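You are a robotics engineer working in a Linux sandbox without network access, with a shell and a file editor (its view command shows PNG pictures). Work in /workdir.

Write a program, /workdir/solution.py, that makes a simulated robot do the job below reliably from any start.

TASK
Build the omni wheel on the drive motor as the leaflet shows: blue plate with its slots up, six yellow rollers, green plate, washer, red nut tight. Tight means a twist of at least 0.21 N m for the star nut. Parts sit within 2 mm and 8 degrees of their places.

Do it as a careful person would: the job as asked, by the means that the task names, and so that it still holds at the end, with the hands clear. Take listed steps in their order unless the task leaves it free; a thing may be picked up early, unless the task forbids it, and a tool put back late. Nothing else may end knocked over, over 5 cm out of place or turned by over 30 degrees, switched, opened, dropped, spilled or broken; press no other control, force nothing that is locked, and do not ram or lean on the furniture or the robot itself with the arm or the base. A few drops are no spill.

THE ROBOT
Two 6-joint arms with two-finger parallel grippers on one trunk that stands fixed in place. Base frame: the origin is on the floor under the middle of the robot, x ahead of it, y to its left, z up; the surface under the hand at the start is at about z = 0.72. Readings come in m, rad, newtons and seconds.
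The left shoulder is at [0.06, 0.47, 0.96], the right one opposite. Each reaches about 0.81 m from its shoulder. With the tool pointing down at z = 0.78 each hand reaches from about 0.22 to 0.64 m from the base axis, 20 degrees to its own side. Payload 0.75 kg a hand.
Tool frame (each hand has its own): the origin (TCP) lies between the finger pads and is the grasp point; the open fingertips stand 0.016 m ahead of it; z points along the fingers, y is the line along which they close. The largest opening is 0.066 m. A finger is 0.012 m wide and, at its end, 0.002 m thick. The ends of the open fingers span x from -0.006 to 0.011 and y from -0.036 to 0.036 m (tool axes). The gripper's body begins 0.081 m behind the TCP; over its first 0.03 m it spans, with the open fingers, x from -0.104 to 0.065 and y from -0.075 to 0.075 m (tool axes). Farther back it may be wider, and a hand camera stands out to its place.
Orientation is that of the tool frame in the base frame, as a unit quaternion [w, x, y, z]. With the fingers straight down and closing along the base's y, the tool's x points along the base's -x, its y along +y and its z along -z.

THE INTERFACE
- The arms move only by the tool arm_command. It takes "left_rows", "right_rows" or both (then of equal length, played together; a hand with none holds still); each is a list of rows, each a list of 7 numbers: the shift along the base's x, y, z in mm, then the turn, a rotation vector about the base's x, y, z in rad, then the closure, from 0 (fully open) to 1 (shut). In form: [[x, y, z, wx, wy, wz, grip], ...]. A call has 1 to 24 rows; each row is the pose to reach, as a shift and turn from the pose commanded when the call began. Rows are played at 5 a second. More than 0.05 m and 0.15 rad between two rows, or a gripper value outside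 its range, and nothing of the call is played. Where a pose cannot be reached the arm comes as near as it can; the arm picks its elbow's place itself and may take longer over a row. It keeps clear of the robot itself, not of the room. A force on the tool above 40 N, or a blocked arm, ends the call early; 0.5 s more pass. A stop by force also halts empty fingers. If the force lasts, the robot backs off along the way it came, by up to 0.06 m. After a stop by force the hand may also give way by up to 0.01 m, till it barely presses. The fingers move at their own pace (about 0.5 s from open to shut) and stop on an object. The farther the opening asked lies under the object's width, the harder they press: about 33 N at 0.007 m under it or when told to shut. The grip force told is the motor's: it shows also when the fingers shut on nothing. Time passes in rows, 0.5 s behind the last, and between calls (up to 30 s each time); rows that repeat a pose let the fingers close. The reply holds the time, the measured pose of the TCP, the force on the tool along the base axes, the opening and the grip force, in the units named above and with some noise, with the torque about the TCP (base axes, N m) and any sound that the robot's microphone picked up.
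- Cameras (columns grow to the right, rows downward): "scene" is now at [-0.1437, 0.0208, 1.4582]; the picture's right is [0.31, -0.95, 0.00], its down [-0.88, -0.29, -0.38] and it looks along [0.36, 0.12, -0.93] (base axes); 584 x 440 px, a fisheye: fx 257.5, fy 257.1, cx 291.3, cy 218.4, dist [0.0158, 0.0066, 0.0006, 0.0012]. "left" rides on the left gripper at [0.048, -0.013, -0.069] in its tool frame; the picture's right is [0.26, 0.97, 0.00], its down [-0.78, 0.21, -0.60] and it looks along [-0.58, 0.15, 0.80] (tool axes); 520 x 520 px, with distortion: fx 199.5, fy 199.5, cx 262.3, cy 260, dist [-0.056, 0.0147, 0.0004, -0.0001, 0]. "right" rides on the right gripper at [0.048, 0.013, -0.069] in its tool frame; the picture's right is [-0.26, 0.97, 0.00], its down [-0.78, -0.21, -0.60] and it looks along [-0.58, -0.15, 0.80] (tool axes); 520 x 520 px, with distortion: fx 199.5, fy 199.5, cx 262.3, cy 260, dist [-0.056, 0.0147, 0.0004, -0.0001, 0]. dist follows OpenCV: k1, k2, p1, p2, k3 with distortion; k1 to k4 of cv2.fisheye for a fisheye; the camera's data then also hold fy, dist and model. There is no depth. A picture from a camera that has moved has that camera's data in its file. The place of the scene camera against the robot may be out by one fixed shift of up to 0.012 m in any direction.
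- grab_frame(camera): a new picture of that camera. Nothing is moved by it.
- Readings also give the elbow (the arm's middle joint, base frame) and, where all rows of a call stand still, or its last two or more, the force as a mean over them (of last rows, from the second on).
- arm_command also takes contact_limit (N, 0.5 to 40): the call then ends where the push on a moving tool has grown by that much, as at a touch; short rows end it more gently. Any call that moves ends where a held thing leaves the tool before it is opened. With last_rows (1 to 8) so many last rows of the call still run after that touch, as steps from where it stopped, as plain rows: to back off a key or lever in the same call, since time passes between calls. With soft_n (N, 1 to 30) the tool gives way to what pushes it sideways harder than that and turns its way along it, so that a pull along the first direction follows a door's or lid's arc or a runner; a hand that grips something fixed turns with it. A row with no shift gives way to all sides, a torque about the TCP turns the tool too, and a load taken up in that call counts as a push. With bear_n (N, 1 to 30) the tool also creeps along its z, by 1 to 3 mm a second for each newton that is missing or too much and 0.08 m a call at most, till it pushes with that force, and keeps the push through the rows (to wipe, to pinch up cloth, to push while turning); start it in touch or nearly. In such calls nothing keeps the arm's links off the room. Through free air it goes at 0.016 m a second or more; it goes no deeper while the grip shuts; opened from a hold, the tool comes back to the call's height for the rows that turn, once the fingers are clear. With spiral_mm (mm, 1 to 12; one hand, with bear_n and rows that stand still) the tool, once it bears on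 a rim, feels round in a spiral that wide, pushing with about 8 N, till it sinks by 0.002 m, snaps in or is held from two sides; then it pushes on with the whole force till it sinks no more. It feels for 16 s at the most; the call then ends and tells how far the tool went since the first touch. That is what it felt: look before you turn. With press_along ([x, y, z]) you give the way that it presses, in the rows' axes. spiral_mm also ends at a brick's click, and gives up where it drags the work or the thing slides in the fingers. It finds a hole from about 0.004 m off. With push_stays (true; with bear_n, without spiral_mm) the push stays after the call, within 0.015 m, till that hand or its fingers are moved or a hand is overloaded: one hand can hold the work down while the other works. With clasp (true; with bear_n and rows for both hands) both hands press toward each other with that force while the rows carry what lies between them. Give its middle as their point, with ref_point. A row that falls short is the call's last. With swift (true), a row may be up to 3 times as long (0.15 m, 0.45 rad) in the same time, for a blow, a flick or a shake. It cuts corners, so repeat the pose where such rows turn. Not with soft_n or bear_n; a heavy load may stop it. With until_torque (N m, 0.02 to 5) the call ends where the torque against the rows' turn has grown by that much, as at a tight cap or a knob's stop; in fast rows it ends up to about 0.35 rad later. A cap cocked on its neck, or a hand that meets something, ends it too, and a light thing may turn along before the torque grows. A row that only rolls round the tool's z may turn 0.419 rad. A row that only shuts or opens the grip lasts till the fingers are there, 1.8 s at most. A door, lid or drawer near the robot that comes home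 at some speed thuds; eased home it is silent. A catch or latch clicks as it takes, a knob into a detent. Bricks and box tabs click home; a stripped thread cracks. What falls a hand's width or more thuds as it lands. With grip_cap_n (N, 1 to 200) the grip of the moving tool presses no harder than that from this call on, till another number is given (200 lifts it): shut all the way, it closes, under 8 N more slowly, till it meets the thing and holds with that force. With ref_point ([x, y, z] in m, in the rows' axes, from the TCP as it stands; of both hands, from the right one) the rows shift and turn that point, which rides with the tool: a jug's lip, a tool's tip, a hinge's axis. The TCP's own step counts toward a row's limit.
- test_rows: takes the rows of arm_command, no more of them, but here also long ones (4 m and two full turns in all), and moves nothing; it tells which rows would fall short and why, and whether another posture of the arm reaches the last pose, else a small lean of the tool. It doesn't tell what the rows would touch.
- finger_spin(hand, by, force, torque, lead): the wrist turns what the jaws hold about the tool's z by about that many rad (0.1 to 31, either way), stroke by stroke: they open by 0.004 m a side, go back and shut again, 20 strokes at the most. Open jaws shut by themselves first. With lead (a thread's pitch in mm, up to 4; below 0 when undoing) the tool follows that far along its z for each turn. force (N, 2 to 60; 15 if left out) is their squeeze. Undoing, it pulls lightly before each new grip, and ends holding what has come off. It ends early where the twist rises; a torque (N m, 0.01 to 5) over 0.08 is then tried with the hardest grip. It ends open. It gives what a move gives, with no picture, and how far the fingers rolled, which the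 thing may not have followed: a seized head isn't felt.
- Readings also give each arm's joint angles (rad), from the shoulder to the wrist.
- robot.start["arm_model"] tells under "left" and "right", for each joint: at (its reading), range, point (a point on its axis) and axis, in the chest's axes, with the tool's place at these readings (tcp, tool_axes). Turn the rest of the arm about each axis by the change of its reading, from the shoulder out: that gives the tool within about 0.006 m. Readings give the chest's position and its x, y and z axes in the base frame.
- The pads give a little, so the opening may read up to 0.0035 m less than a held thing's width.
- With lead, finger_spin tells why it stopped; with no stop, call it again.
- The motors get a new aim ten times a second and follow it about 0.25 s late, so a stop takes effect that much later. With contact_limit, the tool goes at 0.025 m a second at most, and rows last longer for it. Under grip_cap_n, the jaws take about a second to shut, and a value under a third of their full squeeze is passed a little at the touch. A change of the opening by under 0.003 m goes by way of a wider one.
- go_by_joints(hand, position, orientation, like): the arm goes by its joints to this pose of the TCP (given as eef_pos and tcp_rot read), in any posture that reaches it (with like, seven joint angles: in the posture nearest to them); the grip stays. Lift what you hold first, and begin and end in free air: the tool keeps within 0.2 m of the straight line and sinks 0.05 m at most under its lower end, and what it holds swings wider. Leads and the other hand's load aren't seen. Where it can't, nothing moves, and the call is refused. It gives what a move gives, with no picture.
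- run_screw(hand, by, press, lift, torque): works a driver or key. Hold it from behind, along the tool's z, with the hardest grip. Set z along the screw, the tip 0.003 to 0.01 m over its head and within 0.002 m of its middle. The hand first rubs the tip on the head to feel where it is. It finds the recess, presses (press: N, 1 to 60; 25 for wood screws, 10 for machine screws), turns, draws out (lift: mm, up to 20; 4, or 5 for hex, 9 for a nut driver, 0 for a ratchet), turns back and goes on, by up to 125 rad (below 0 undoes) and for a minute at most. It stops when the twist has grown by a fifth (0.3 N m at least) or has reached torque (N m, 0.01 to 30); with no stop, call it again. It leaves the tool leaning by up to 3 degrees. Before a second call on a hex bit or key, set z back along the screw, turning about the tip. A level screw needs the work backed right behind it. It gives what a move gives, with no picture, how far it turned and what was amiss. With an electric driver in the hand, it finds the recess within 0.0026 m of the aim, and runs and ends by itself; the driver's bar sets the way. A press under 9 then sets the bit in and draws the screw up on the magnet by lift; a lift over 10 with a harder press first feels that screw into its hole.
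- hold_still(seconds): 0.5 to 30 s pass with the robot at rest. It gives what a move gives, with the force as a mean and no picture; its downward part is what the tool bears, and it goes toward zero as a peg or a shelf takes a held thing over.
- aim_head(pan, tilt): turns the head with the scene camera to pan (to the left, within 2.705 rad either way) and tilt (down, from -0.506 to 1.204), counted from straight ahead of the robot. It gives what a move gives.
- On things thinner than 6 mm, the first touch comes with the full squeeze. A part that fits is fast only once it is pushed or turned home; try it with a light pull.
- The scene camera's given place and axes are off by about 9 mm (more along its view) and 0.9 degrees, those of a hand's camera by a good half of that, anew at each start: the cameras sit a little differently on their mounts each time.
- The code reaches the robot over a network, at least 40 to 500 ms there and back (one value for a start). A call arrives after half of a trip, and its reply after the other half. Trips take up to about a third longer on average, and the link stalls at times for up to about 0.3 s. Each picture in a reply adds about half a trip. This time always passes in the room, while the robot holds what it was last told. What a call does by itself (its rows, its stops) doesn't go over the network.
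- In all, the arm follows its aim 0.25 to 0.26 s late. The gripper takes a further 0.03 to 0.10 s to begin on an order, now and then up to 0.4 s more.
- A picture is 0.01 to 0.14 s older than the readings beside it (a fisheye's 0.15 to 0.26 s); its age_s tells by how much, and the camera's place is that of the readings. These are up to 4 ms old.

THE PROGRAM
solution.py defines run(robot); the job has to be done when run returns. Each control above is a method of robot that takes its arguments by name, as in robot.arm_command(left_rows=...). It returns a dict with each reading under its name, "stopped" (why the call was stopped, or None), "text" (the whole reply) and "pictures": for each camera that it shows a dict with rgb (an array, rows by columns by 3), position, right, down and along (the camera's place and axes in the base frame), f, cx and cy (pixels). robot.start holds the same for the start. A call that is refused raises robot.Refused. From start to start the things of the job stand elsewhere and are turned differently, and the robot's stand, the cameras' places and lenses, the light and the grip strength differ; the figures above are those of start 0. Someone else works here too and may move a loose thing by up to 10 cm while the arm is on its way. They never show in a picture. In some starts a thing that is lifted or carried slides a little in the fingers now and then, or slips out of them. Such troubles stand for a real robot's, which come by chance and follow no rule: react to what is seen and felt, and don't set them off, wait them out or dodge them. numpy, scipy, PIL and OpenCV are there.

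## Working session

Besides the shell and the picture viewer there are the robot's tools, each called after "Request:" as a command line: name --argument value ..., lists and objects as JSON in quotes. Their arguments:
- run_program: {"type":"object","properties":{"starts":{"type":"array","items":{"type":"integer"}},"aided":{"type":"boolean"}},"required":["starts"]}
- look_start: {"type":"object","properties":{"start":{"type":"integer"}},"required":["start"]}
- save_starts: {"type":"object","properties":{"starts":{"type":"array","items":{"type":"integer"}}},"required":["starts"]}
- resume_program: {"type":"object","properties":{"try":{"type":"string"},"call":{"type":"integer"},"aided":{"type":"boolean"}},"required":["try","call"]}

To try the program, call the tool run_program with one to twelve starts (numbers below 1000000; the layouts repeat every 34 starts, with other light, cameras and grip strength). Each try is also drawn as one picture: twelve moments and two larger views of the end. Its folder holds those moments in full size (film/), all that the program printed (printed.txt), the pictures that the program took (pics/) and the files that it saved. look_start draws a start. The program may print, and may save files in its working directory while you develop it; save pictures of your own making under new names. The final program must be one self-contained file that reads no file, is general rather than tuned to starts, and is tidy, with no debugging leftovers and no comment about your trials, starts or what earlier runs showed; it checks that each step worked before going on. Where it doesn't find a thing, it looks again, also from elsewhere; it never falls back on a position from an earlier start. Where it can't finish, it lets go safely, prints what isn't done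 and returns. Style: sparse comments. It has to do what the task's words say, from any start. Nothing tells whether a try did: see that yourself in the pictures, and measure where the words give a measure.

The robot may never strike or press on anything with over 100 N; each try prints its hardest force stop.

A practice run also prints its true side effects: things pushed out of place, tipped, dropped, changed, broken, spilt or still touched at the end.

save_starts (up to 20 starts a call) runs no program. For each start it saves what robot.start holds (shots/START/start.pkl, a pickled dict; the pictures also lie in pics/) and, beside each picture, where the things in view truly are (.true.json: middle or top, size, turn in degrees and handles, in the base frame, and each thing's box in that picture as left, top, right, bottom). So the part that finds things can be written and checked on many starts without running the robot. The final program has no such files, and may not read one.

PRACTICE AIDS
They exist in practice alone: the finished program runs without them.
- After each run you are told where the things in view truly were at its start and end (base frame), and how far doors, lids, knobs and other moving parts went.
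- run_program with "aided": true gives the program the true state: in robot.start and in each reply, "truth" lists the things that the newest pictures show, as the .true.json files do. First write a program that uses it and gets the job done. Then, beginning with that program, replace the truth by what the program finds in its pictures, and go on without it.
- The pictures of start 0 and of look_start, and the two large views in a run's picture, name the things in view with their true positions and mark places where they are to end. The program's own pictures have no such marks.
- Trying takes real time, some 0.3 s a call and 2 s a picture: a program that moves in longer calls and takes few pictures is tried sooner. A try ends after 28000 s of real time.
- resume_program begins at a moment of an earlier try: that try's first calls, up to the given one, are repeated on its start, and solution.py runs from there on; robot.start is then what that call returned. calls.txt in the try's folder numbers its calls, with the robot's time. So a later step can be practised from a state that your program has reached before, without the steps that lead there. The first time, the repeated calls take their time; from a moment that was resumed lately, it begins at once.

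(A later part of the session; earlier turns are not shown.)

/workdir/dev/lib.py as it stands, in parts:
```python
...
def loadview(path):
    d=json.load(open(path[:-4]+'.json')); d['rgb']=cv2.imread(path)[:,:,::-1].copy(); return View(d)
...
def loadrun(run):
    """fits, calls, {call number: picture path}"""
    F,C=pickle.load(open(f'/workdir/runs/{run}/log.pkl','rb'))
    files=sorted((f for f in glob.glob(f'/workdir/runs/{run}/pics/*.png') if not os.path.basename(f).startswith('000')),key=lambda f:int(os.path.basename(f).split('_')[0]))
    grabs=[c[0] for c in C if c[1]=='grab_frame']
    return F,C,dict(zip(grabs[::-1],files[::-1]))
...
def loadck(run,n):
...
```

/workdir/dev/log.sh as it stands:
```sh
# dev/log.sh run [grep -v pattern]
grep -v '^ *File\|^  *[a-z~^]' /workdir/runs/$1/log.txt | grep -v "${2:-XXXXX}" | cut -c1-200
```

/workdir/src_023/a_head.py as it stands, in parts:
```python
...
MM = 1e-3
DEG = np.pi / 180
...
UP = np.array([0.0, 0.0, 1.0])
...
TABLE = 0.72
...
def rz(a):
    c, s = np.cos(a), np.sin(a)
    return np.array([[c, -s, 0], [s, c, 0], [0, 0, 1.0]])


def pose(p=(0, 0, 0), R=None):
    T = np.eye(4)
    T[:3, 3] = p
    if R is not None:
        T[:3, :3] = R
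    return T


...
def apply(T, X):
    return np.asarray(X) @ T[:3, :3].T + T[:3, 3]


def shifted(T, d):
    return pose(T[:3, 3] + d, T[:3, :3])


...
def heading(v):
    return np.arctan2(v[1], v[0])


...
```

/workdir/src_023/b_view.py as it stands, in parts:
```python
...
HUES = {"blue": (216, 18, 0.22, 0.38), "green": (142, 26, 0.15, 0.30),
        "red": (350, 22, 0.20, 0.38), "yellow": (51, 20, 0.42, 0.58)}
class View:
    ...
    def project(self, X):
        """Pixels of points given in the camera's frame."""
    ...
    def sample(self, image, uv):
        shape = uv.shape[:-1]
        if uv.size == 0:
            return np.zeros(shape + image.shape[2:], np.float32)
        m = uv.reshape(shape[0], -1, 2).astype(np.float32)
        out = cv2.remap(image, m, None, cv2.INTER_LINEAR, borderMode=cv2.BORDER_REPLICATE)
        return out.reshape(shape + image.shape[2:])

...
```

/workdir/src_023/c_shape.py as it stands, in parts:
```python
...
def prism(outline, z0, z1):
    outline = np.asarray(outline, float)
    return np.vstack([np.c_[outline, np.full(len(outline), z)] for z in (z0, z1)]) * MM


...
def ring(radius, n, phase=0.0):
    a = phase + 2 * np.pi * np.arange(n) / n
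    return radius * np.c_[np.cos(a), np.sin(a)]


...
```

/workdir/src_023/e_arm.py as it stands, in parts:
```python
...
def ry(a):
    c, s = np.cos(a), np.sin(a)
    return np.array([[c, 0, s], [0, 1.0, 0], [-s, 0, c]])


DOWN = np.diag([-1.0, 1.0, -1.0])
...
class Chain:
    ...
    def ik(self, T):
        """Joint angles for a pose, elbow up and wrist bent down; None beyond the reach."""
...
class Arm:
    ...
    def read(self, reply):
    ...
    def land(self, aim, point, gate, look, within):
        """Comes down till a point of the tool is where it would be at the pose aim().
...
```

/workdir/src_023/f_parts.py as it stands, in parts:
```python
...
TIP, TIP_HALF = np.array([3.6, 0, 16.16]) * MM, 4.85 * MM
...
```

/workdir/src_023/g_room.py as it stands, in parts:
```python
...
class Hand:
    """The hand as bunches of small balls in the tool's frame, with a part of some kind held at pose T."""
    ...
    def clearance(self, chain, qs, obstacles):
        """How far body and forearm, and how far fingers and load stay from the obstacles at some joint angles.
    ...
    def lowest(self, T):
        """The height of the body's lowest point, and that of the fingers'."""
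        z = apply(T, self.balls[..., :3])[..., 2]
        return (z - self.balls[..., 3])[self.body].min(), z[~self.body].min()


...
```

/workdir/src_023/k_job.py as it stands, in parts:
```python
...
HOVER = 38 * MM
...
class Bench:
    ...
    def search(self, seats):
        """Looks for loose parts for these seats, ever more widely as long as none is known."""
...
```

```bash
cd /workdir && sh dev/log.sh 023_start49 "checkpoint" | awk '$1>=605 && $1<=628' | cut -c1-170;  sh dev/log.sh 023_start52 "checkpoint" | awk '$1>=420 && $1<=429' | cut -c1-170; sh dev/log.sh 023_start57 "checkpoint" | awk '$1>=582 && $1<=615' | grep -v "slide\|follow"| cut -c1-170
```

```text
 605      fit#238 green plate pic 605 share 0.74 n 85 odd 2 blur 0.2 d [0.0, -0.3, 0.2, 0.0, -0.1, 0.1]
 605      fit#239 nut pic 605 share 0.88 n 41 odd 1 blur 0.4 d [-0.1, -0.2, 0.3, -0.1, -0.5, 0.3]
 605  1260 miss [1.4, 1.4, -0.5, -0.1, -0.1, -0.2] nut@[439.6, -132.5, 843.0] yaw 148.6 tilt 0.2 | err [-10.4, 2.5, 0.0] yaw 0.6 tilt 0
 606  1262   slide [1.4, 1.4, -0.5] extra [0.2, -0.3, 0.1] err [0.9, 0.0, -0.5] | q-pred [-1.6, 4.3, -5.2, 2.1, 3.2, -4.7] pred [0, 7, -10, 0, 4, 0]
 607  1264 closed 0.027 32.6
 608  1269   follow r err [7.8, -5.8, 0.9, -0.4, -0.4, -0.3] half [6.7, 10.8, 7.9, 2.1, 2.2, 5.3] bend 1.16
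 608  1269 stroke 19 119 -119.8 height 0.21 0.0277 [0.02, 0.01, 0.26] [-1.1, -6.3, 0.0] True False
 610  1274   follow r err [-0.4, -0.6, 0.6, 0.1, 0.0, -0.2] half [6.7, 10.8, 7.9, 2.1, 2.2, 5.3] bend 1.28
 611      fit#240 green plate pic 611 share 0.73 n 87 odd 2 blur 0.2 d [0.2, 0.0, -0.1, 0.0, 0.1, 0.0]
 611      fit#241 nut pic 611 share 0.13 n 6 odd 0 blur 0.4 d [0.0, -0.0, 0.0, -0.1, -0.9, 0.7]
 611  1274 trouble the nut can't be made out
 613  1279   follow r err [0.5, 0.1, -3.0, -0.3, 0.4, -0.2] half [6.7, 10.8, 7.9, 2.1, 2.2, 5.3] bend 1.22
 613  1279 strokes 3.0142508560471954 right 2 -66.88064747434278 132.0
 614  1285   follow r err [-0.3, -0.6, 0.6, -0.2, 0.4, 0.0] half [6.7, 10.8, 7.9, 2.1, 2.2, 5.3] bend 1.16
 615      fit#242 nut pic 615 share 0.29 n 13 odd 2 blur 2.7 d [1.0, -2.9, 1.6, -0.2, -2.1, 1.9]
 615      fit#243 nut pic 615 share 0.66 n 31 odd 0 blur 6.3 d [0.4, -0.1, 1.4, -2.8, 1.4, -2.0]
 615  1285 seen nut@[439.8, -132.0, 841.3] yaw 11.4 tilt 0.2 | err [-10.2, 3.0, -1.7] yaw -0.6 tilt 0
 616  1290   follow r err [-0.7, 0.5, -0.2, 0.1, -0.3, -0.3] half [6.7, 10.9, 7.9, 2.1, 2.1, 5.3] bend 1.15
 617      fit#244 nut pic 617 share 0.62 n 28 odd 0 blur 2.5 d [-0.1, -0.7, 0.4, 0.1, 0.1, -0.9]
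 617      fit#245 nut pic 617 share 0.63 n 29 odd 1 blur 6.2 d [-0.8, -0.7, 0.2, 0.7, 1.6, -5.8]
 617  1290 seen nut@[439.6, -131.9, 840.7] yaw 12.1 tilt 0.2 | err [-10.4, 3.1, -2.3] yaw 0.1 tilt 0
 618  1293   follow r err [0.4, 0.1, 0.3, 0.1, -0.2, 0.1] half [6.6, 10.9, 8.0, 2.2, 2.1, 5.3] bend 1.18
 619  1295   slide [-0.5, -0.2, -6.3] extra [0.1, 0.1, -0.0] err [0.3, -1.0, -1.8] | q-pred [-1.4, 2.7, 1.5, -0.7, -1.3, -1.9] pred [0, 7, 11, 0, -17, 2]
 620      fit#246 nut pic 620 share 0.55 n 28 odd 1 blur 0.9 d [-0.0, 0.3, 0.3, 0.2, 0.2, -0.5]
 620      fit#247 nut pic 620 share 0.60 n 33 odd 1 blur 6.9 d [0.1, 2.2, -0.2, -4.4, 0.4, 0.1]
 620  1295 seen nut@[440.0, -131.8, 840.7] yaw 12.6 tilt 0.2 | err [-10.0, 3.2, -2.3] yaw 0.6 tilt 0
 620  1295 gate [0.1, 1.1, 1.9, -0.0, 0.1, 0.4]
 621  1299   slide [-0.1, 0.9, -5.3] extra [-0.1, -0.1, -1.0] err [0.6, -0.6, 0.9] | q-pred [-0.6, -2.4, 1.1, 0.5, -0.7, -2.4] pred [0, 8, 5, 0, -15, 3]
 622  1300   slide [-0.7, 0.4, -5.7] extra [-3.3, 3.7, -0.2] err [0.6, 0.1, -0.8] | q-pred [-0.8, 3.6, -3.7, 0.6, 1.2, 1.2] pred [2, 7, 8, -3, -14, 15]
 622  1300 landed [-0.6, -0.1, 0.8, -0.2, 0.2, 1.2]
 623  1302   slide [-0.6, -0.1, -1.2] extra [0.0, 0.0, 0.0] err [-0.4, -0.5, -0.4] | q-pred [-0.4, -0.3, 1.8, 0.7, 0.1, -0.8] pred [1, 0, 4, 0, -4, 1]
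 624  1303 closed 0.027 32.9
 625  1307   follow r err [6.0, -18.4, 0.9, -1.9, 0.7, -1.2] half [6.9, 10.8, 8.1, 2.2, 1.6, 5.3] bend 1.02
 625  1307 stroke 1 80 -80.7 height -2.05 0.0168 [0.01, -0.07, 0.22] [-14.1, -18.9, 5.3] False False
 627  1313   follow r err [-0.2, 0.1, -0.2, -0.2, 0.3, -0.1] half [6.9, 10.8, 8.1, 2.2, 1.6, 5.3] bend 1.21
 628      fit#248 green plate pic 628 share 0.75 n 79 odd 0 blur 2.3 d [0.3, -0.4, 0.0, 0.0, -0.0, 0.1]
 628      fit#249 nut pic 628 share 0.25 n 13 odd 4 blur 1.4 d [-0.7, 0.1, 0.2, 0.1, 3.7, -3.6]
 628  1313 trouble the nut can't be made out
 420      fit#183 green plate pic 420 share 0.74 n 88 odd 8 blur 1.5 d [1.8, -0.4, -0.6, -0.0, 0.1, 0.4]
 420      fit#184 nut pic 420 share 0.95 n 56 odd 1 blur 0.4 d [-0.1, 0.3, -0.4, 0.3, -1.4, 0.7]
 420   956 miss [-1.7, 1.0, -1.7, -0.0, 0.2, -1.2] nut@[449.9, 16.0, 848.4] yaw -111.2 tilt 0.1 | err [-0.1, 1.0, -0.6] yaw -0.2 tilt 0
 421   959   slide [-1.8, 0.9, -1.7] extra [-0.3, 0.5, 5.0] err [1.9, -0.7, -0.5] | q-pred [1.0, 3.2, -3.2, 4.9, -5.2, -9.2] pred [-2, -1, 8, 0, 0, -2]
 422   960   slide [-1.9, 0.7, 0.5] extra [0.2, 0.0, 0.0] err [0.4, 0.9, -4.0] | q-pred [0.9, 7.5, -0.8, 1.7, -0.3, -0.2] pred [-2, -8, 13, 0, -3, -4]
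 423   962 closed 0.0271 28.0
 424   964 STOPPED stopped in row 4 (left hand): the torque grew by the amount asked; the commanded pose is now the measured one
 424   964 stroke 7 118 -5.1 height 6.0 0.0271 [0.0, -0.16, -0.13] [-4.5, 5.6, -0.3] True False
 427   968   follow l err [-0.5, -0.4, -7.5, 0.8, 0.3, -0.2] half [4.4, 8.3, 9.1, 2.5, 2.3, 3.6] bend 0.83
 428      fit#185 green plate pic 428 share 0.23 n 34 odd 5 blur 0.6 d [-0.6, 0.3, -0.2, -0.1, 0.0, -0.1]
 428      fit#186 nut pic 428 share 0.33 n 20 odd 3 blur 0.8 d [-0.4, 0.6, -0.6, 0.1, -0.4, 0.1]
 428   968 trouble the nut can't be made out
 584      fit#249 green plate pic 584 share 0.70 n 79 odd 1 blur 0.3 d [0.2, -0.1, 0.0, -0.0, 0.1, 0.1]
 584      fit#250 nut pic 584 share 0.90 n 43 odd 1 blur 0.4 d [0.1, 0.0, -0.2, 0.1, -0.0, -0.2]
 584  1233 miss [-0.2, -1.9, -0.3, 0.1, 0.4, 0.4] nut@[441.2, 63.6, 842.7] yaw 1.5 tilt 0.1 | err [-8.8, -1.4, -1.3] yaw -0.5 tilt 0
 586  1237 closed 0.0269 33.1
 587  1243 stroke 21 120 -118.5 height 0.13 0.0306 [-0.11, -0.13, 0.56] [-10.0, 10.4, 1.8] True False
 590      fit#251 green plate pic 590 share 0.66 n 75 odd 1 blur 0.3 d [0.0, 0.1, 0.2, -0.0, 0.0, 0.1]
 590      fit#252 nut pic 590 share 0.10 n 5 odd 0 blur 0.4 d [-0.0, -0.1, 0.3, 0.0, -0.2, 0.2]
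 590  1248 trouble the nut can't be made out
 592  1253 strokes 3.0323847658012815 left 3 -118.86338927767659 132.0
 593      fit#253 nut pic 593 share 0.19 n 8 odd 0 blur 0.7 d [-0.2, 0.1, 0.0, 0.0, 0.8, -0.5]
 593      fit#254 nut pic 593 share 0.97 n 39 odd 0 blur 5.4 d [0.7, -1.3, -0.1, 0.6, -1.0, 1.7]
 593  1253 seen nut@[440.2, 63.8, 841.5] yaw -148.9 tilt 0.2 | err [-9.8, -1.2, -1.5] yaw 0.1 tilt 0
 595      fit#255 nut pic 595 share 0.90 n 34 odd 0 blur 2.8 d [-0.2, 1.1, -0.1, 0.2, 0.1, -0.0]
 595  1260 seen nut@[440.8, 63.6, 842.3] yaw -148.8 tilt 0.1 | err [-9.2, -1.4, -0.7] yaw 0.2 tilt 0
 598      fit#256 nut pic 598 share 0.73 n 30 odd 0 blur 0.8 d [0.1, 0.1, 0.1, 0.0, 0.1, 0.1]
 598      fit#257 nut pic 598 share 0.74 n 30 odd 1 blur 6.6 d [0.4, 0.3, 0.3, -0.3, -3.3, 3.5]
 598  1265 seen nut@[440.9, 63.6, 842.3] yaw -148.8 tilt 0.1 | err [-9.1, -1.4, -0.7] yaw 0.2 tilt 0
 598  1265 gate [-0.7, -1.7, 1.2, 0.2, 0.2, 0.1]
 600  1270 landed [0.0, -0.7, 0.9, -0.2, -0.1, -0.6]
 602  1273 closed 0.0271 32.7
 603  1277 STOPPED stopped in row 14 (left hand): the held thing left the tool; the commanded pose is now the measured one
 603  1277 stroke 1 90 -69.3 height -0.23 0.0 [0.06, 0.09, -0.09] [6.0, -6.8, 1.2] True False
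 607      fit#258 green plate pic 607 share 0.79 n 90 odd 1 blur 1.5 d [-0.3, -0.7, -0.2, 0.1, -0.0, 0.2]
 607      fit#259 nut pic 607 share 0.60 n 28 odd 5 blur 0.9 d [-0.2, 0.3, -0.4, -0.3, 5.9, -4.7]
 607  1282 miss [-0.3, 0.6, 0.8, 0.1, 0.2, 7.8] nut@[441.2, 63.6, 842.8] yaw 149.4 tilt 0.1 | err [-8.8, -1.4, -0.2] yaw -1.6 tilt 0
 609  1286 closed 0.0273 32.7
 611  1289 firm -4.5 0.66 0.0278 [5.2, -8.0, -2.5]
 611  1289 stroke 2 88 -4.5 height 0.21 0.0278 [0.01, 0.08, 0.66] [5.2, -8.0, -2.5] False True
```

```bash
cd /workdir && for r in runs/022_start* runs/021_start* runs/023_start{34,38,40,43,62,65}; do echo "== $r"; grep -h "stroke \| firm " $r/log.txt | tail -7 | sed 's/\[[^]]*\] \(False\|True\)/\1/' | cut -c11-110 | awk '{printf "%s | ", $0} END{print ""}' | sed 's/stroke /S/g; s/height/h/g; s/False/F/g; s/True/T/g; s/\[-\?[0-9.]*, -\?[0-9.]*, \(-\?[0-9.]*\)\]/\1/g' ; done | cut -c1-420
```

```text
== runs/022_start1

== runs/022_start12
 firm -35.5 0.16 0.0268 -1.7 |  firm -38.8 0.13 0.0268 -2.2 |  S19 123 -38.8 h 0.03 0.0268 0.13 F F |  S20 85 -83.8 h 0.07 0.0308 0.31 T F |  S1 99 -67.6 h 0.4 0.0 -0.09 T F |  firm -4.6 0.68 0.0281 -0.4 |  S2 98 -4.6 h 0.33 0.0281 0.68 F T | 
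== runs/022_start13
 S21 120 -119.4 h 1.78 0.027 0.09 F F |  S22 120 -119.7 h 1.45 0.0271 0.08 F F |  S23 120 -119.7 h 0.91 0.027 0.07 F F |  S24 120 -119.9 h 0.54 0.0274 0.1 F F |  S25 120 -119.6 h 0.1 0.026 0.49 T F |  firm -4.5 0.77 0.0274 -0.1 |  S26 113 -4.5 h -0.15 0.0274 0.77 F T | 
== runs/022_start16
 firm -11.3 0.23 0.0272 2.2 |  firm -14.5 0.28 0.0272 1.6 |  firm -17.1 0.32 0.0272 -0.4 |  firm -20.5 0.4 0.0272 -1.8 |  firm -23.1 0.39 0.0272 1.5 |  firm -25.8 0.43 0.0272 2.1 |  S52 125 -25.8 h 0.09 0.0272 0.43 F T | 
== runs/022_start19
 firm -20.7 0.29 0.0272 -5.6 |  firm -23.6 0.33 0.0272 -8.3 |  firm -26.4 0.31 0.0272 -5.8 |  firm -29.2 0.36 0.0272 -7.9 |  firm -32.4 0.41 0.0272 -6.4 |  firm -35.3 0.54 0.0273 -7.2 |  S54 57 -35.3 h 0.08 0.0273 0.54 F T | 
== runs/022_start20
 firm -11.8 0.3 0.0269 3.5 |  firm -14.9 0.34 0.0271 -4.7 |  firm -17.4 0.38 0.0271 -0.8 |  firm -20.5 0.37 0.0272 2.0 |  firm -23.3 0.4 0.0272 1.8 |  firm -26.4 0.51 0.0272 0.1 |  S54 60 -26.4 h -0.28 0.0272 0.51 F T | 
== runs/022_start21
 S16 119 -119.2 h 1.78 0.0271 0.08 F F |  S17 121 -121.1 h 1.34 0.0272 0.12 F F |  S18 119 -119.0 h 0.87 0.0271 0.12 F F |  S19 121 -120.9 h 0.46 0.0268 0.08 F F |  S20 120 -117.2 h 0.04 0.0002 -0.12 T F |  firm -4.3 0.71 0.0277 -0.2 |  S21 115 -4.3 h -0.18 0.0277 0.71 F T | 
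== runs/022_start23

== runs/022_start26
 firm -39.2 0.09 0.0273 0.7 |  S2 78 -39.2 h 0.23 0.0273 0.09 F F |  S3 99 -98.5 h 0.38 0.0274 0.06 F F |  S4 120 -119.4 h 0.3 0.0272 0.15 F F |  S5 120 -102.0 h 0.08 0.0001 -0.07 T F |  firm -5.0 0.54 0.0278 -0.3 |  S6 83 -5.0 h -0.51 0.0278 0.54 F T | 
== runs/022_start30
 firm -32.4 0.26 0.0274 -5.5 |  firm -35.4 0.28 0.0274 -7.6 |  firm -38.2 0.27 0.0274 -6.2 |  S67 84 -38.2 h -0.14 0.0274 0.27 F F |  firm -5.1 0.42 0.0268 -1.4 |  firm -8.2 0.49 0.0268 -3.1 |  S68 106 -8.2 h -0.15 0.0268 0.49 F T | 
== runs/022_start33
 firm -36.0 0.04 0.0269 -2.0 |  firm -38.5 0.1 0.0269 -0.5 |  S19 83 -38.5 h 0.91 0.0269 0.1 F F |  S20 103 -102.7 h 0.59 0.0271 0.1 F F |  S21 121 -119.2 h 0.33 0.0274 0.59 T F |  firm -4.9 0.51 0.0276 2.8 |  S22 121 -4.9 h -0.06 0.0276 0.51 F T | 
== runs/022_start9

== runs/021_start11
 firm -38.5 0.13 0.0271 -10.4 |  S25 77 -38.5 h 0.33 0.0271 0.13 F F |  S26 98 -97.8 h 0.25 0.0267 0.17 F F |  S27 120 -96.2 h -0.19 0.0002 0.01 T F |  firm -5.3 0.42 0.0273 -0.5 |  firm -7.8 0.57 0.0274 -0.3 |  S28 78 -7.8 h -0.59 0.0274 0.57 F T | 
== runs/021_start14
 firm -36.1 0.09 0.0271 -2.9 |  firm -38.4 0.14 0.0271 -6.9 |  S41 110 -38.4 h 0.32 0.0271 0.14 F F |  S42 131 -130.2 h 0.05 0.0308 0.62 T F |  S1 84 -67.6 h 0.34 0.0 -0.04 T F |  firm -4.5 0.66 0.0277 -2.0 |  S2 84 -4.5 h 0.47 0.0277 0.66 F T | 
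== runs/021_start16

== runs/021_start17
 S21 119 -119.2 h 1.21 0.0272 0.08 F F |  S22 121 -121.1 h 0.8 0.0273 0.1 F F |  S23 119 -118.4 h 0.36 0.0273 0.4 T F |  firm -5.1 0.38 0.027 -0.7 |  firm -8.1 0.39 0.027 -0.7 |  firm -11.0 0.49 0.027 -3.0 |  S24 121 -11.0 h -0.02 0.027 0.49 F T | 
== runs/021_start19

== runs/021_start2
 firm -17.8 0.22 0.0273 -5.4 |  firm -20.3 0.28 0.0273 -2.0 |  firm -23.4 0.3 0.0273 -1.6 |  firm -26.5 0.37 0.0273 -2.3 |  firm -29.0 0.37 0.0273 -2.4 |  firm -32.2 0.44 0.0273 -2.0 |  S71 83 -32.2 h -0.08 0.0273 0.44 F T | 
== runs/021_start24
 firm -24.2 0.3 0.0272 -3.9 |  firm -26.8 0.31 0.0272 0.1 |  firm -29.6 0.3 0.0272 -0.2 |  firm -32.5 0.32 0.0272 -0.5 |  firm -35.3 0.36 0.0271 -0.7 |  firm -38.0 0.48 0.0272 -4.4 |  S37 92 -38.0 h 0.05 0.0272 0.48 F T | 
== runs/021_start26

== runs/021_start27
 S1 57 -56.5 h -0.09 0.0283 -0.13 F F |  S2 55 -55.2 h -0.34 0.0283 -0.1 F F |  S3 55 -54.1 h -0.42 0.0284 0.02 F F |  S4 54 -54.0 h -0.37 0.0286 -0.05 F F |  S5 54 -53.7 h -0.46 0.0285 -0.11 F F |  firm -5.0 0.52 0.0277 0.4 |  S6 53 -5.0 h -0.45 0.0277 0.52 F T | 
== runs/021_start32
 firm -32.6 0.11 0.0271 -4.1 |  firm -35.8 0.11 0.0271 -6.5 |  firm -38.5 0.12 0.0271 -7.2 |  S31 88 -38.5 h 0.11 0.0271 0.12 F F |  S32 109 -108.1 h 0.04 0.0272 0.51 T F |  firm -4.9 0.51 0.0273 -1.6 |  S33 121 -4.9 h -0.23 0.0273 0.51 F T | 
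== runs/021_start8
 firm -32.6 0.1 0.0273 -2.5 |  firm -35.5 0.13 0.0273 -1.3 |  firm -38.7 0.09 0.0273 0.1 |  S21 121 -38.7 h 0.89 0.0273 0.09 F F |  S22 82 -81.6 h 0.79 0.0271 0.14 F F |  S23 120 -119.9 h 0.46 0.0271 0.15 F F |  S24 120 -118.2 h 0.01 0.0281 0.74 T T | 
== runs/021_start9

== runs/023_start34
 S22 121 -120.3 h 0.98 0.027 0.08 F F |  S23 120 -120.6 h 0.6 0.0272 0.15 F F |  S24 120 -37.9 h 0.12 0.0271 -0.5 T F |  firm -5.4 0.36 0.0274 1.6 |  firm -8.2 0.31 0.0274 2.8 |  firm -10.8 0.62 0.0274 0.7 |  S25 82 -10.8 h -0.1 0.0274 0.62 F T | 
== runs/023_start38
 firm -38.7 0.08 0.0272 0.1 |  S17 121 -38.7 h 2.06 0.0272 0.08 F F |  S18 81 -81.3 h 1.82 0.0271 0.13 F F |  S19 121 -120.7 h 1.48 0.0271 0.1 F F |  S20 119 -119.3 h 1.2 0.0271 0.1 F F |  S21 121 -120.9 h 0.74 0.0272 0.14 F F |  S22 120 -117.5 h 0.22 0.0291 0.87 T T | 
== runs/023_start40
 S16 120 -119.8 h 1.62 0.0272 0.04 F F |  S17 120 -120.0 h 1.12 0.0272 0.07 F F |  S18 120 -120.1 h 0.68 0.0271 0.09 F F |  S19 120 -119.0 h 0.23 0.0273 0.18 F F |  S20 120 -26.7 h -0.39 0.0271 -0.3 T F |  firm -4.9 0.52 0.0268 2.0 |  S21 94 -4.9 h -0.18 0.0268 0.52 F T | 
== runs/023_start43
 S18 121 -120.4 h 1.24 0.0274 0.06 F F |  S19 119 -118.5 h 0.86 0.027 0.12 F F |  S20 121 -120.0 h 0.46 0.0276 0.43 T F |  firm -4.7 0.36 0.0274 -1.3 |  firm -8.0 0.42 0.0275 -1.5 |  firm -10.9 0.51 0.0274 -3.4 |  S21 121 -10.9 h 0.04 0.0274 0.51 F T | 
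== runs/023_start62
 firm -38.8 0.09 0.0269 -0.6 |  S18 120 -38.8 h 1.12 0.0269 0.09 F F |  S19 82 -81.7 h 0.81 0.0271 0.15 F F |  S20 120 -119.5 h 0.53 0.0271 0.18 F F |  S21 120 -120.4 h 0.16 0.0 -0.09 T F |  firm -4.5 0.56 0.03 -0.7 |  S22 124 -4.5 h -0.22 0.03 0.56 F T | 
== runs/023_start65
 S15 120 -119.8 h 3.02 0.0272 0.12 F F |  S16 120 -119.4 h 2.62 0.0271 0.13 F F |  S17 120 -120.1 h 2.14 0.0268 0.1 F F |  S18 120 -119.5 h 1.62 0.0271 0.09 F F |  S19 120 -119.7 h 1.3 0.0272 0.11 F F |  S20 120 -120.3 h 0.91 0.0271 0.11 F F |  S21 120 -118.1 h 0.35 0.0272 0.84 T T | 
```

```bash
cd /workdir && cat > dev/stat.py <<'E'
import glob,re,sys,collections
S=collections.defaultdict(collections.Counter)
for pre in sys.argv[1:]:
  for f in sorted(glob.glob(f'/workdir/runs/{pre}_start*/log.txt')):
    kind=None; w=[]; dev=[]
    for l in open(f):
        m=re.search(r' held \[.*\] ([a-z ]+)@',l)
        if m: kind=m.group(1)
        if ' landed ' in l: w=[]; dev=[]; land=l.split('landed')[1].strip()
        m=re.search(r'slide .* err \[(.*?), (.*?), (.*?)\]',l)
        if m: dev.append(tuple(map(float,m.groups())))
        m=re.search(r' wiggled? ([-\d.]+)',l)
        if m: w.append(round(float(m.group(1)),1))
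        m=re.search(r' down ([-\d.]+)',l)
        if m:
            S[kind]['n']+=1; S[kind]['wiggle']+=bool(w); lat=max((x*x+y*y)**.5 for x,y,z in dev)
            if w or lat>3.5: print(f.split('/')[-2],l.split()[0],kind,w,'down',round(float(m.group(1)),1),'lat',round(lat,1),land[:17])
        m=re.search(r' trouble (.*)',l)
        if m: S['troubles'][m.group(1)[:50]]+=1
for k,v in S.items(): print(k,dict(v))
E
python3 dev/stat.py 021 022 023
```

```text
021_start11 80 blue plate [22.0, 15.8] down 0.1 lat 0.5 [-0.0, -0.0, 0.8,
021_start11 229 roller [4.2, -0.0] down -0.0 lat 3.0 [-0.2, -0.2, -1.0
021_start11 353 green plate [3.7, 0.4] down 0.4 lat 0.9 [-0.2, 0.1, 1.4, 
021_start11 389 washer [16.5, 10.2] down 5.8 lat 1.2 [-0.2, 0.1, -0.4,
021_start11 426 nut [4.8, 2.0] down 0.7 lat 0.9 [-0.3, 0.2, 0.4, 
021_start14 86 blue plate [22.8, 15.2] down 0.0 lat 0.4 [-0.1, 0.2, 0.7, 
021_start14 263 roller [3.5, 1.0] down 1.0 lat 1.6 [-0.4, -0.3, 0.3,
021_start14 424 nut [6.2, 0.8] down 0.7 lat 2.1 [0.0, 0.4, -0.4, 
021_start2 193 roller [1.7, -2.1] down -2.1 lat 1.4 [0.1, 0.1, -0.3, 
021_start2 383 washer [16.4, 16.5, 16.5, 16.4] down 16.4 lat 6.2 [-0.2, -0.1, -0.7
021_start2 397 washer [16.3, 16.2, 16.0, 16.3] down 16.3 lat 6.0 [-0.3, 0.2, -0.7,
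021_start27 55 blue plate [22.3, 16.0] down 0.0 lat 0.6 [-0.2, -0.5, 0.1,
021_start27 376 green plate [13.3, 7.3, 3.7, 1.1] down 1.1 lat 1.0 [0.5, -0.2, 0.1, 
021_start8 57 blue plate [22.3, 15.8] down -0.1 lat 1.1 [0.0, -0.3, 0.4, 
021_start8 312 roller [4.9, -0.2] down -0.2 lat 2.0 [-0.3, -0.4, 0.0,
021_start9 50 blue plate [22.6, 14.2] down -0.1 lat 0.8 [-0.1, -0.0, 0.6,
022_start1 118 roller [3.2, 2.8] down 0.1 lat 2.8 [-0.2, -0.2, 0.3,
022_start12 141 roller [4.4, -0.4] down -0.4 lat 3.8 [0.4, -0.4, 1.7, 
022_start12 346 green plate [13.1, 4.2] down 0.2 lat 1.0 [0.8, -0.1, -0.3,
022_start13 108 blue plate [22.6, 17.9] down 0.4 lat 0.8 [0.0, -0.3, -0.3,
022_start13 151 roller [4.3, -1.3] down -1.3 lat 1.3 [0.1, -0.2, 1.3, 
022_start13 397 washer [16.8, 13.1] down 3.7 lat 2.3 [-0.1, -0.4, -1.0
022_start16 375 washer [16.5, 7.3] down 2.9 lat 1.3 [-0.1, -0.1, -0.5
022_start30 387 washer [17.4, 17.6, 17.6, 9.9] down 2.4 lat 7.7 [0.4, 0.5, 0.2, -
022_start33 203 roller [1.9, -0.2] down -0.2 lat 1.6 [-0.0, 0.4, 0.4, 
022_start9 153 roller [5.1, -2.7] down -2.7 lat 1.9 [0.4, -0.1, 1.4, 
022_start9 514 green plate [13.4, 8.5] down 0.6 lat 1.4 [0.2, -0.1, 0.3, 
023_start34 184 roller [5.0, 0.3] down 0.3 lat 3.5 [-0.3, -0.9, 0.5,
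023_start49 71 blue plate [21.6, 17.3] down -0.4 lat 1.1 [0.2, -0.0, -0.0,
023_start52 329 washer [14.8, 11.3] down 4.2 lat 2.0 [-0.1, -0.5, 0.0,
023_start64 322 roller [5.1, -0.5] down -0.5 lat 2.8 [-0.2, 0.6, 0.4, 
023_start64 410 washer [18.9, 16.5, 16.6, 11.6, 10.4, 4.6] down 4.6 lat 9.3 [-0.6, -0.2, -0.5
023_start65 56 blue plate [22.8, 17.9] down 0.2 lat 1.0 [-0.4, 0.4, -0.3,
023_start65 361 nut [5.2, -0.0] down -0.1 lat 0.6 [0.0, 0.0, 0.4, 0
roller {'n': 248, 'wiggle': 11}
blue plate {'n': 33, 'wiggle': 8}
troubles {'the roller is no longer where it was': 2, 'the grip on the roller failed': 17, 'the roller has to be gripped anew': 30, 'the arm is held up': 26, 'out of reach': 5, "the nut can't be made out": 12, 'there is no clear way': 15, 'stopped in row 16 (right hand): the held thing lef': 1, 'the nut is no longer where it was': 2, 'the roller is out of reach': 25, "the washer doesn't go down": 2, "the roller doesn't sit right": 1, 'the green plate is no longer where it was': 1, "the roller can't be gripped that way": 2, 'stopped in row 4 (right hand): the held thing left': 1, 'the grip on the washer failed': 12, 'the washer is no longer where it was': 4, 'the nut has to be gripped anew': 1, "the roller can't be made out in the hand": 1, 'the green plate has to be gripped anew': 2, "the arm doesn't come to its aim": 2, 'stopped in row 6 (left hand): the force on the too': 1, 'stopped in row 8 (left hand): the force on the too': 1, "the washer doesn't sit right": 1}
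green plate {'n': 31, 'wiggle': 4}
washer {'n': 30, 'wiggle': 8}
nut {'n': 30, 'wiggle': 3}
```

```bash
cd /workdir && ls runs/023_start35/*.pkl | head -3; cat > tmp/opt2.py <<'E'
exec(open('/workdir/dev/lib.py').read())
job=loadck('023_start35',29)[0]
th=min(job.loose,key=lambda t:np.linalg.norm(t.T[:2,3]-[0.56,0.03]))
print(job.motor.T[:3,3],th.T[:3,3])
th.T=pose(job.motor.T[:3,3]+[0.061,0.009,0.013],rz(5*DEG)@ry(30*DEG))
obstacles=job.obstacles(th)
def search(arm,opening,sx,sy,rise=HOVER,sz=2):
    hand, dice = Hand(opening), np.random.default_rng(0); roller=th.T
    def tool(x):
        R = rz(x[0]) @ ry(-x[1]) @ rz(x[2]) @ DOWN
        return pose(roller[:3, 3] - R @ (TIP + [sx * MM * np.sin(x[3]), sy*MM*np.sin(x[4]), -sz * MM]), R)
    def parts(x):
        T = tool(x)
        qs = [arm.true.ik(shifted(T, s * rise * UP)) for s in (0, 0.4, 1)]
        body, tips = hand.lowest(T)
        least = [0.2 * (min(map(arm.chain.ease, qs)) - 0.025), tips - TABLE + 3 * MM, body - TABLE - 0.017, 0.05 * (0.65 - abs(T[:3, 1] @ roller[:3, 0]))]
        if min(least) < -0.02: return [min(least) - 1]
        wide, fine, _ = hand.clearance(arm.true, qs, obstacles)
        return least+[wide.min(), fine.min() + 2 * MM]
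    room=lambda x:min(parts(x))
    def climb(x, step):
        best = room(x)
        for k in range(400):
            y = x + dice.normal(size=5) * [1, 0.5, 1, 5,5] * step * 0.992 ** k
            best, x = max((best, x), (room(y), y), key=lambda b: b[0])
        return best, x
    toward = heading(roller[:3, 3] - arm.true.shoulder)
    starts = sorted(dice.uniform([toward - 1.3, 0, -3.2, -1,-1], [toward + 1.3, 1, 3.2, 1,1], (1200, 5)), key=room)
    b,x=max((climb(x, 0.15) for x in starts[-4:]), key=lambda b: b[0])
    print(arm.name,opening,sx,sy,round(b*1e3,1),np.round(x[:3],2),np.round(np.sin(x[3:]),2),np.round(np.array(parts(x))*1e3,1),flush=True)
for arm in job.arms:
    for o,sx,sy in ((0.033,3,0),(0.033,6,0),(0.045,5,7),(0.056,5,12),(0.066,5,17)): search(arm,o,sx,sy)
E
time python3 tmp/opt2.py
```

```text
runs/023_start35/ck112.pkl
runs/023_start35/ck121.pkl
runs/023_start35/ck129.pkl
[0.4969 0.0219 0.7188] [0.5577 0.0334 0.7324]
left 0.033 3 0 -0.9 [-0.62  0.46 -2.07] [ 0.62 -0.47] [15.6  4.5 42.5 29.9 -0.9 -0.1]
left 0.033 6 0 -0.7 [-0.67  0.44 -2.03] [ 0.76 -0.82] [14.4  4.2 43.5 30.1 -0.7 -0.7]
left 0.045 5 7 -1.0 [-0.66  0.51 -2.  ] [ 0.42 -0.9 ] [19.6  3.7 39.  30.7 -1.  -0.3]
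left 0.056 5 12 -1.2 [-0.67  0.48 -2.  ] [ 0.86 -0.18] [18.6 -0.4 40.  30.2 -1.2 -1.2]
left 0.066 5 17 -1.0 [-0.73  0.59 -1.9 ] [ 0.94 -0.95] [24.1  1.7 35.7 32.3 -1.  -1. ]
right 0.033 3 0 1.5 [1.11 0.73 1.91] [-1.   -0.96] [ 1.6  1.5 12.8 20.5  4.6  1.5]
right 0.033 6 0 2.5 [1.04 0.71 1.92] [-0.99 -0.7 ] [ 2.6  2.5 15.5 23.2  5.3  2.6]
right 0.045 5 7 2.5 [1.03 0.72 1.96] [-0.99  0.98] [ 2.5  2.8 18.4 21.7  2.7  2.6]
right 0.056 5 12 2.2 [1.03 0.73 1.95] [-1.  1.] [ 2.2  2.4 20.5 21.6  2.3  2.2]
right 0.066 5 17 1.6 [1.13 0.79 1.92] [-1.  1.] [ 1.9  1.6 17.1 17.5  1.7  1.6]
real	2m37.768s
user	2m35.439s
sys	0m0.311s
```

```bash
cd /workdir && cat > tmp/s.py <<'E'
exec(open('/workdir/dev/lib.py').read())
out=[]
for run in sorted(glob.glob('/workdir/runs/02[23]_start*')):
    run=run.split('/')[-1]
    F,C,P=loadrun(run); cache={}
    for i,f in enumerate(F):
        if f['name']=='washer' and f['share']>0.45 and f['n']:
            if f['n'] not in cache: cache={f['n']:loadview(P[f['n']])}
            v=cache[f['n']]
            uv=v.project(apply(f['T'],prism(ring(8.6,24),5,5)))
            s=v.sample(sum(map(v.colour,HUES)),uv)
            out.append((round(float(s.mean()),2),run,i,round(f['share'],2)))
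out.sort(reverse=True); print(len(out)); print(np.histogram([o[0] for o in out],np.arange(0,1.11,0.1))[0])
print([o for o in out if 0.1<o[0] and o[1]!='023_start64'])
print([(o[0],o[2]) for o in out if o[1]=='023_start64'])
E
python3 tmp/s.py; cat dev/sub.py
```

```text
370
[294   0   0   1   4   0   1   5  62   3   0]
[(0.44, '023_start34', 18, np.float64(0.77)), (0.43, '023_start34', 16, np.float64(0.52)), (0.42, '023_start34', 17, np.float64(0.49)), (0.38, '022_start33', 21, np.float64(0.59))]
[(0.92, 225), (0.92, 213), (0.92, 211), (0.88, 228), (0.88, 227), (0.88, 226), (0.87, 253), (0.87, 249), (0.86, 269), (0.86, 250), (0.86, 198), (0.86, 183), (0.85, 268), (0.85, 265), (0.85, 260), (0.85, 251), (0.85, 248), (0.85, 243), (0.85, 242), (0.85, 237), (0.85, 229), (0.85, 222), (0.85, 216), (0.85, 214), (0.85, 212), (0.85, 182), (0.85, 180), (0.84, 264), (0.84, 263), (0.84, 262), (0.84, 259), (0.84, 258), (0.84, 257), (0.84, 254), (0.84, 252), (0.84, 246), (0.84, 244), (0.84, 239), (0.84, 236), (0.84, 219), (0.84, 200), (0.84, 199), (0.84, 196), (0.84, 195), (0.83, 267), (0.83, 266), (0.83, 261), (0.83, 256), (0.83, 255), (0.83, 241), (0.83, 238), (0.83, 234), (0.83, 233), (0.83, 215), (0.83, 197), (0.83, 194), (0.83, 193), (0.83, 192), (0.83, 191), (0.83, 190), (0.83, 189), (0.83, 188), (0.83, 187), (0.83, 186), (0.81, 210), (0.79, 205), (0.78, 209), (0.75, 223), (0.71, 207), (0.71, 202), (0.64, 208), (0.43, 230), (0.0, 178), (0.0, 177), (0.0, 175), (0.0, 174), (0.0, 172), (0.0, 171), (0.0, 169), (0.0, 168), (0.0, 167), (0.0, 166), (0.0, 165), (0.0, 164), (0.0, 159), (0.0, 157), (0.0, 156), (0.0, 155), (0.0, 154), (0.0, 151), (0.0, 26), (0.0, 24)]
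def sub(f,a,b):
    f=f if '/' in f else __import__('glob').glob(f'/workdir/src/{f}_*.py')[0]
    s=open(f).read(); assert s.count(a)==1,(f,s.count(a),a); open(f,'w').write(s.replace(a,b))
def cut(f,a,b,new):
    """replace from a up to (not including) b; b=None: to the end"""
    f=f if '/' in f else __import__('glob').glob(f'/workdir/src/{f}_*.py')[0]
    s=open(f).read(); i=s.index(a); j=s.index(b,i) if b else len(s); open(f,'w').write(s[:i]+new+s[j:])
```

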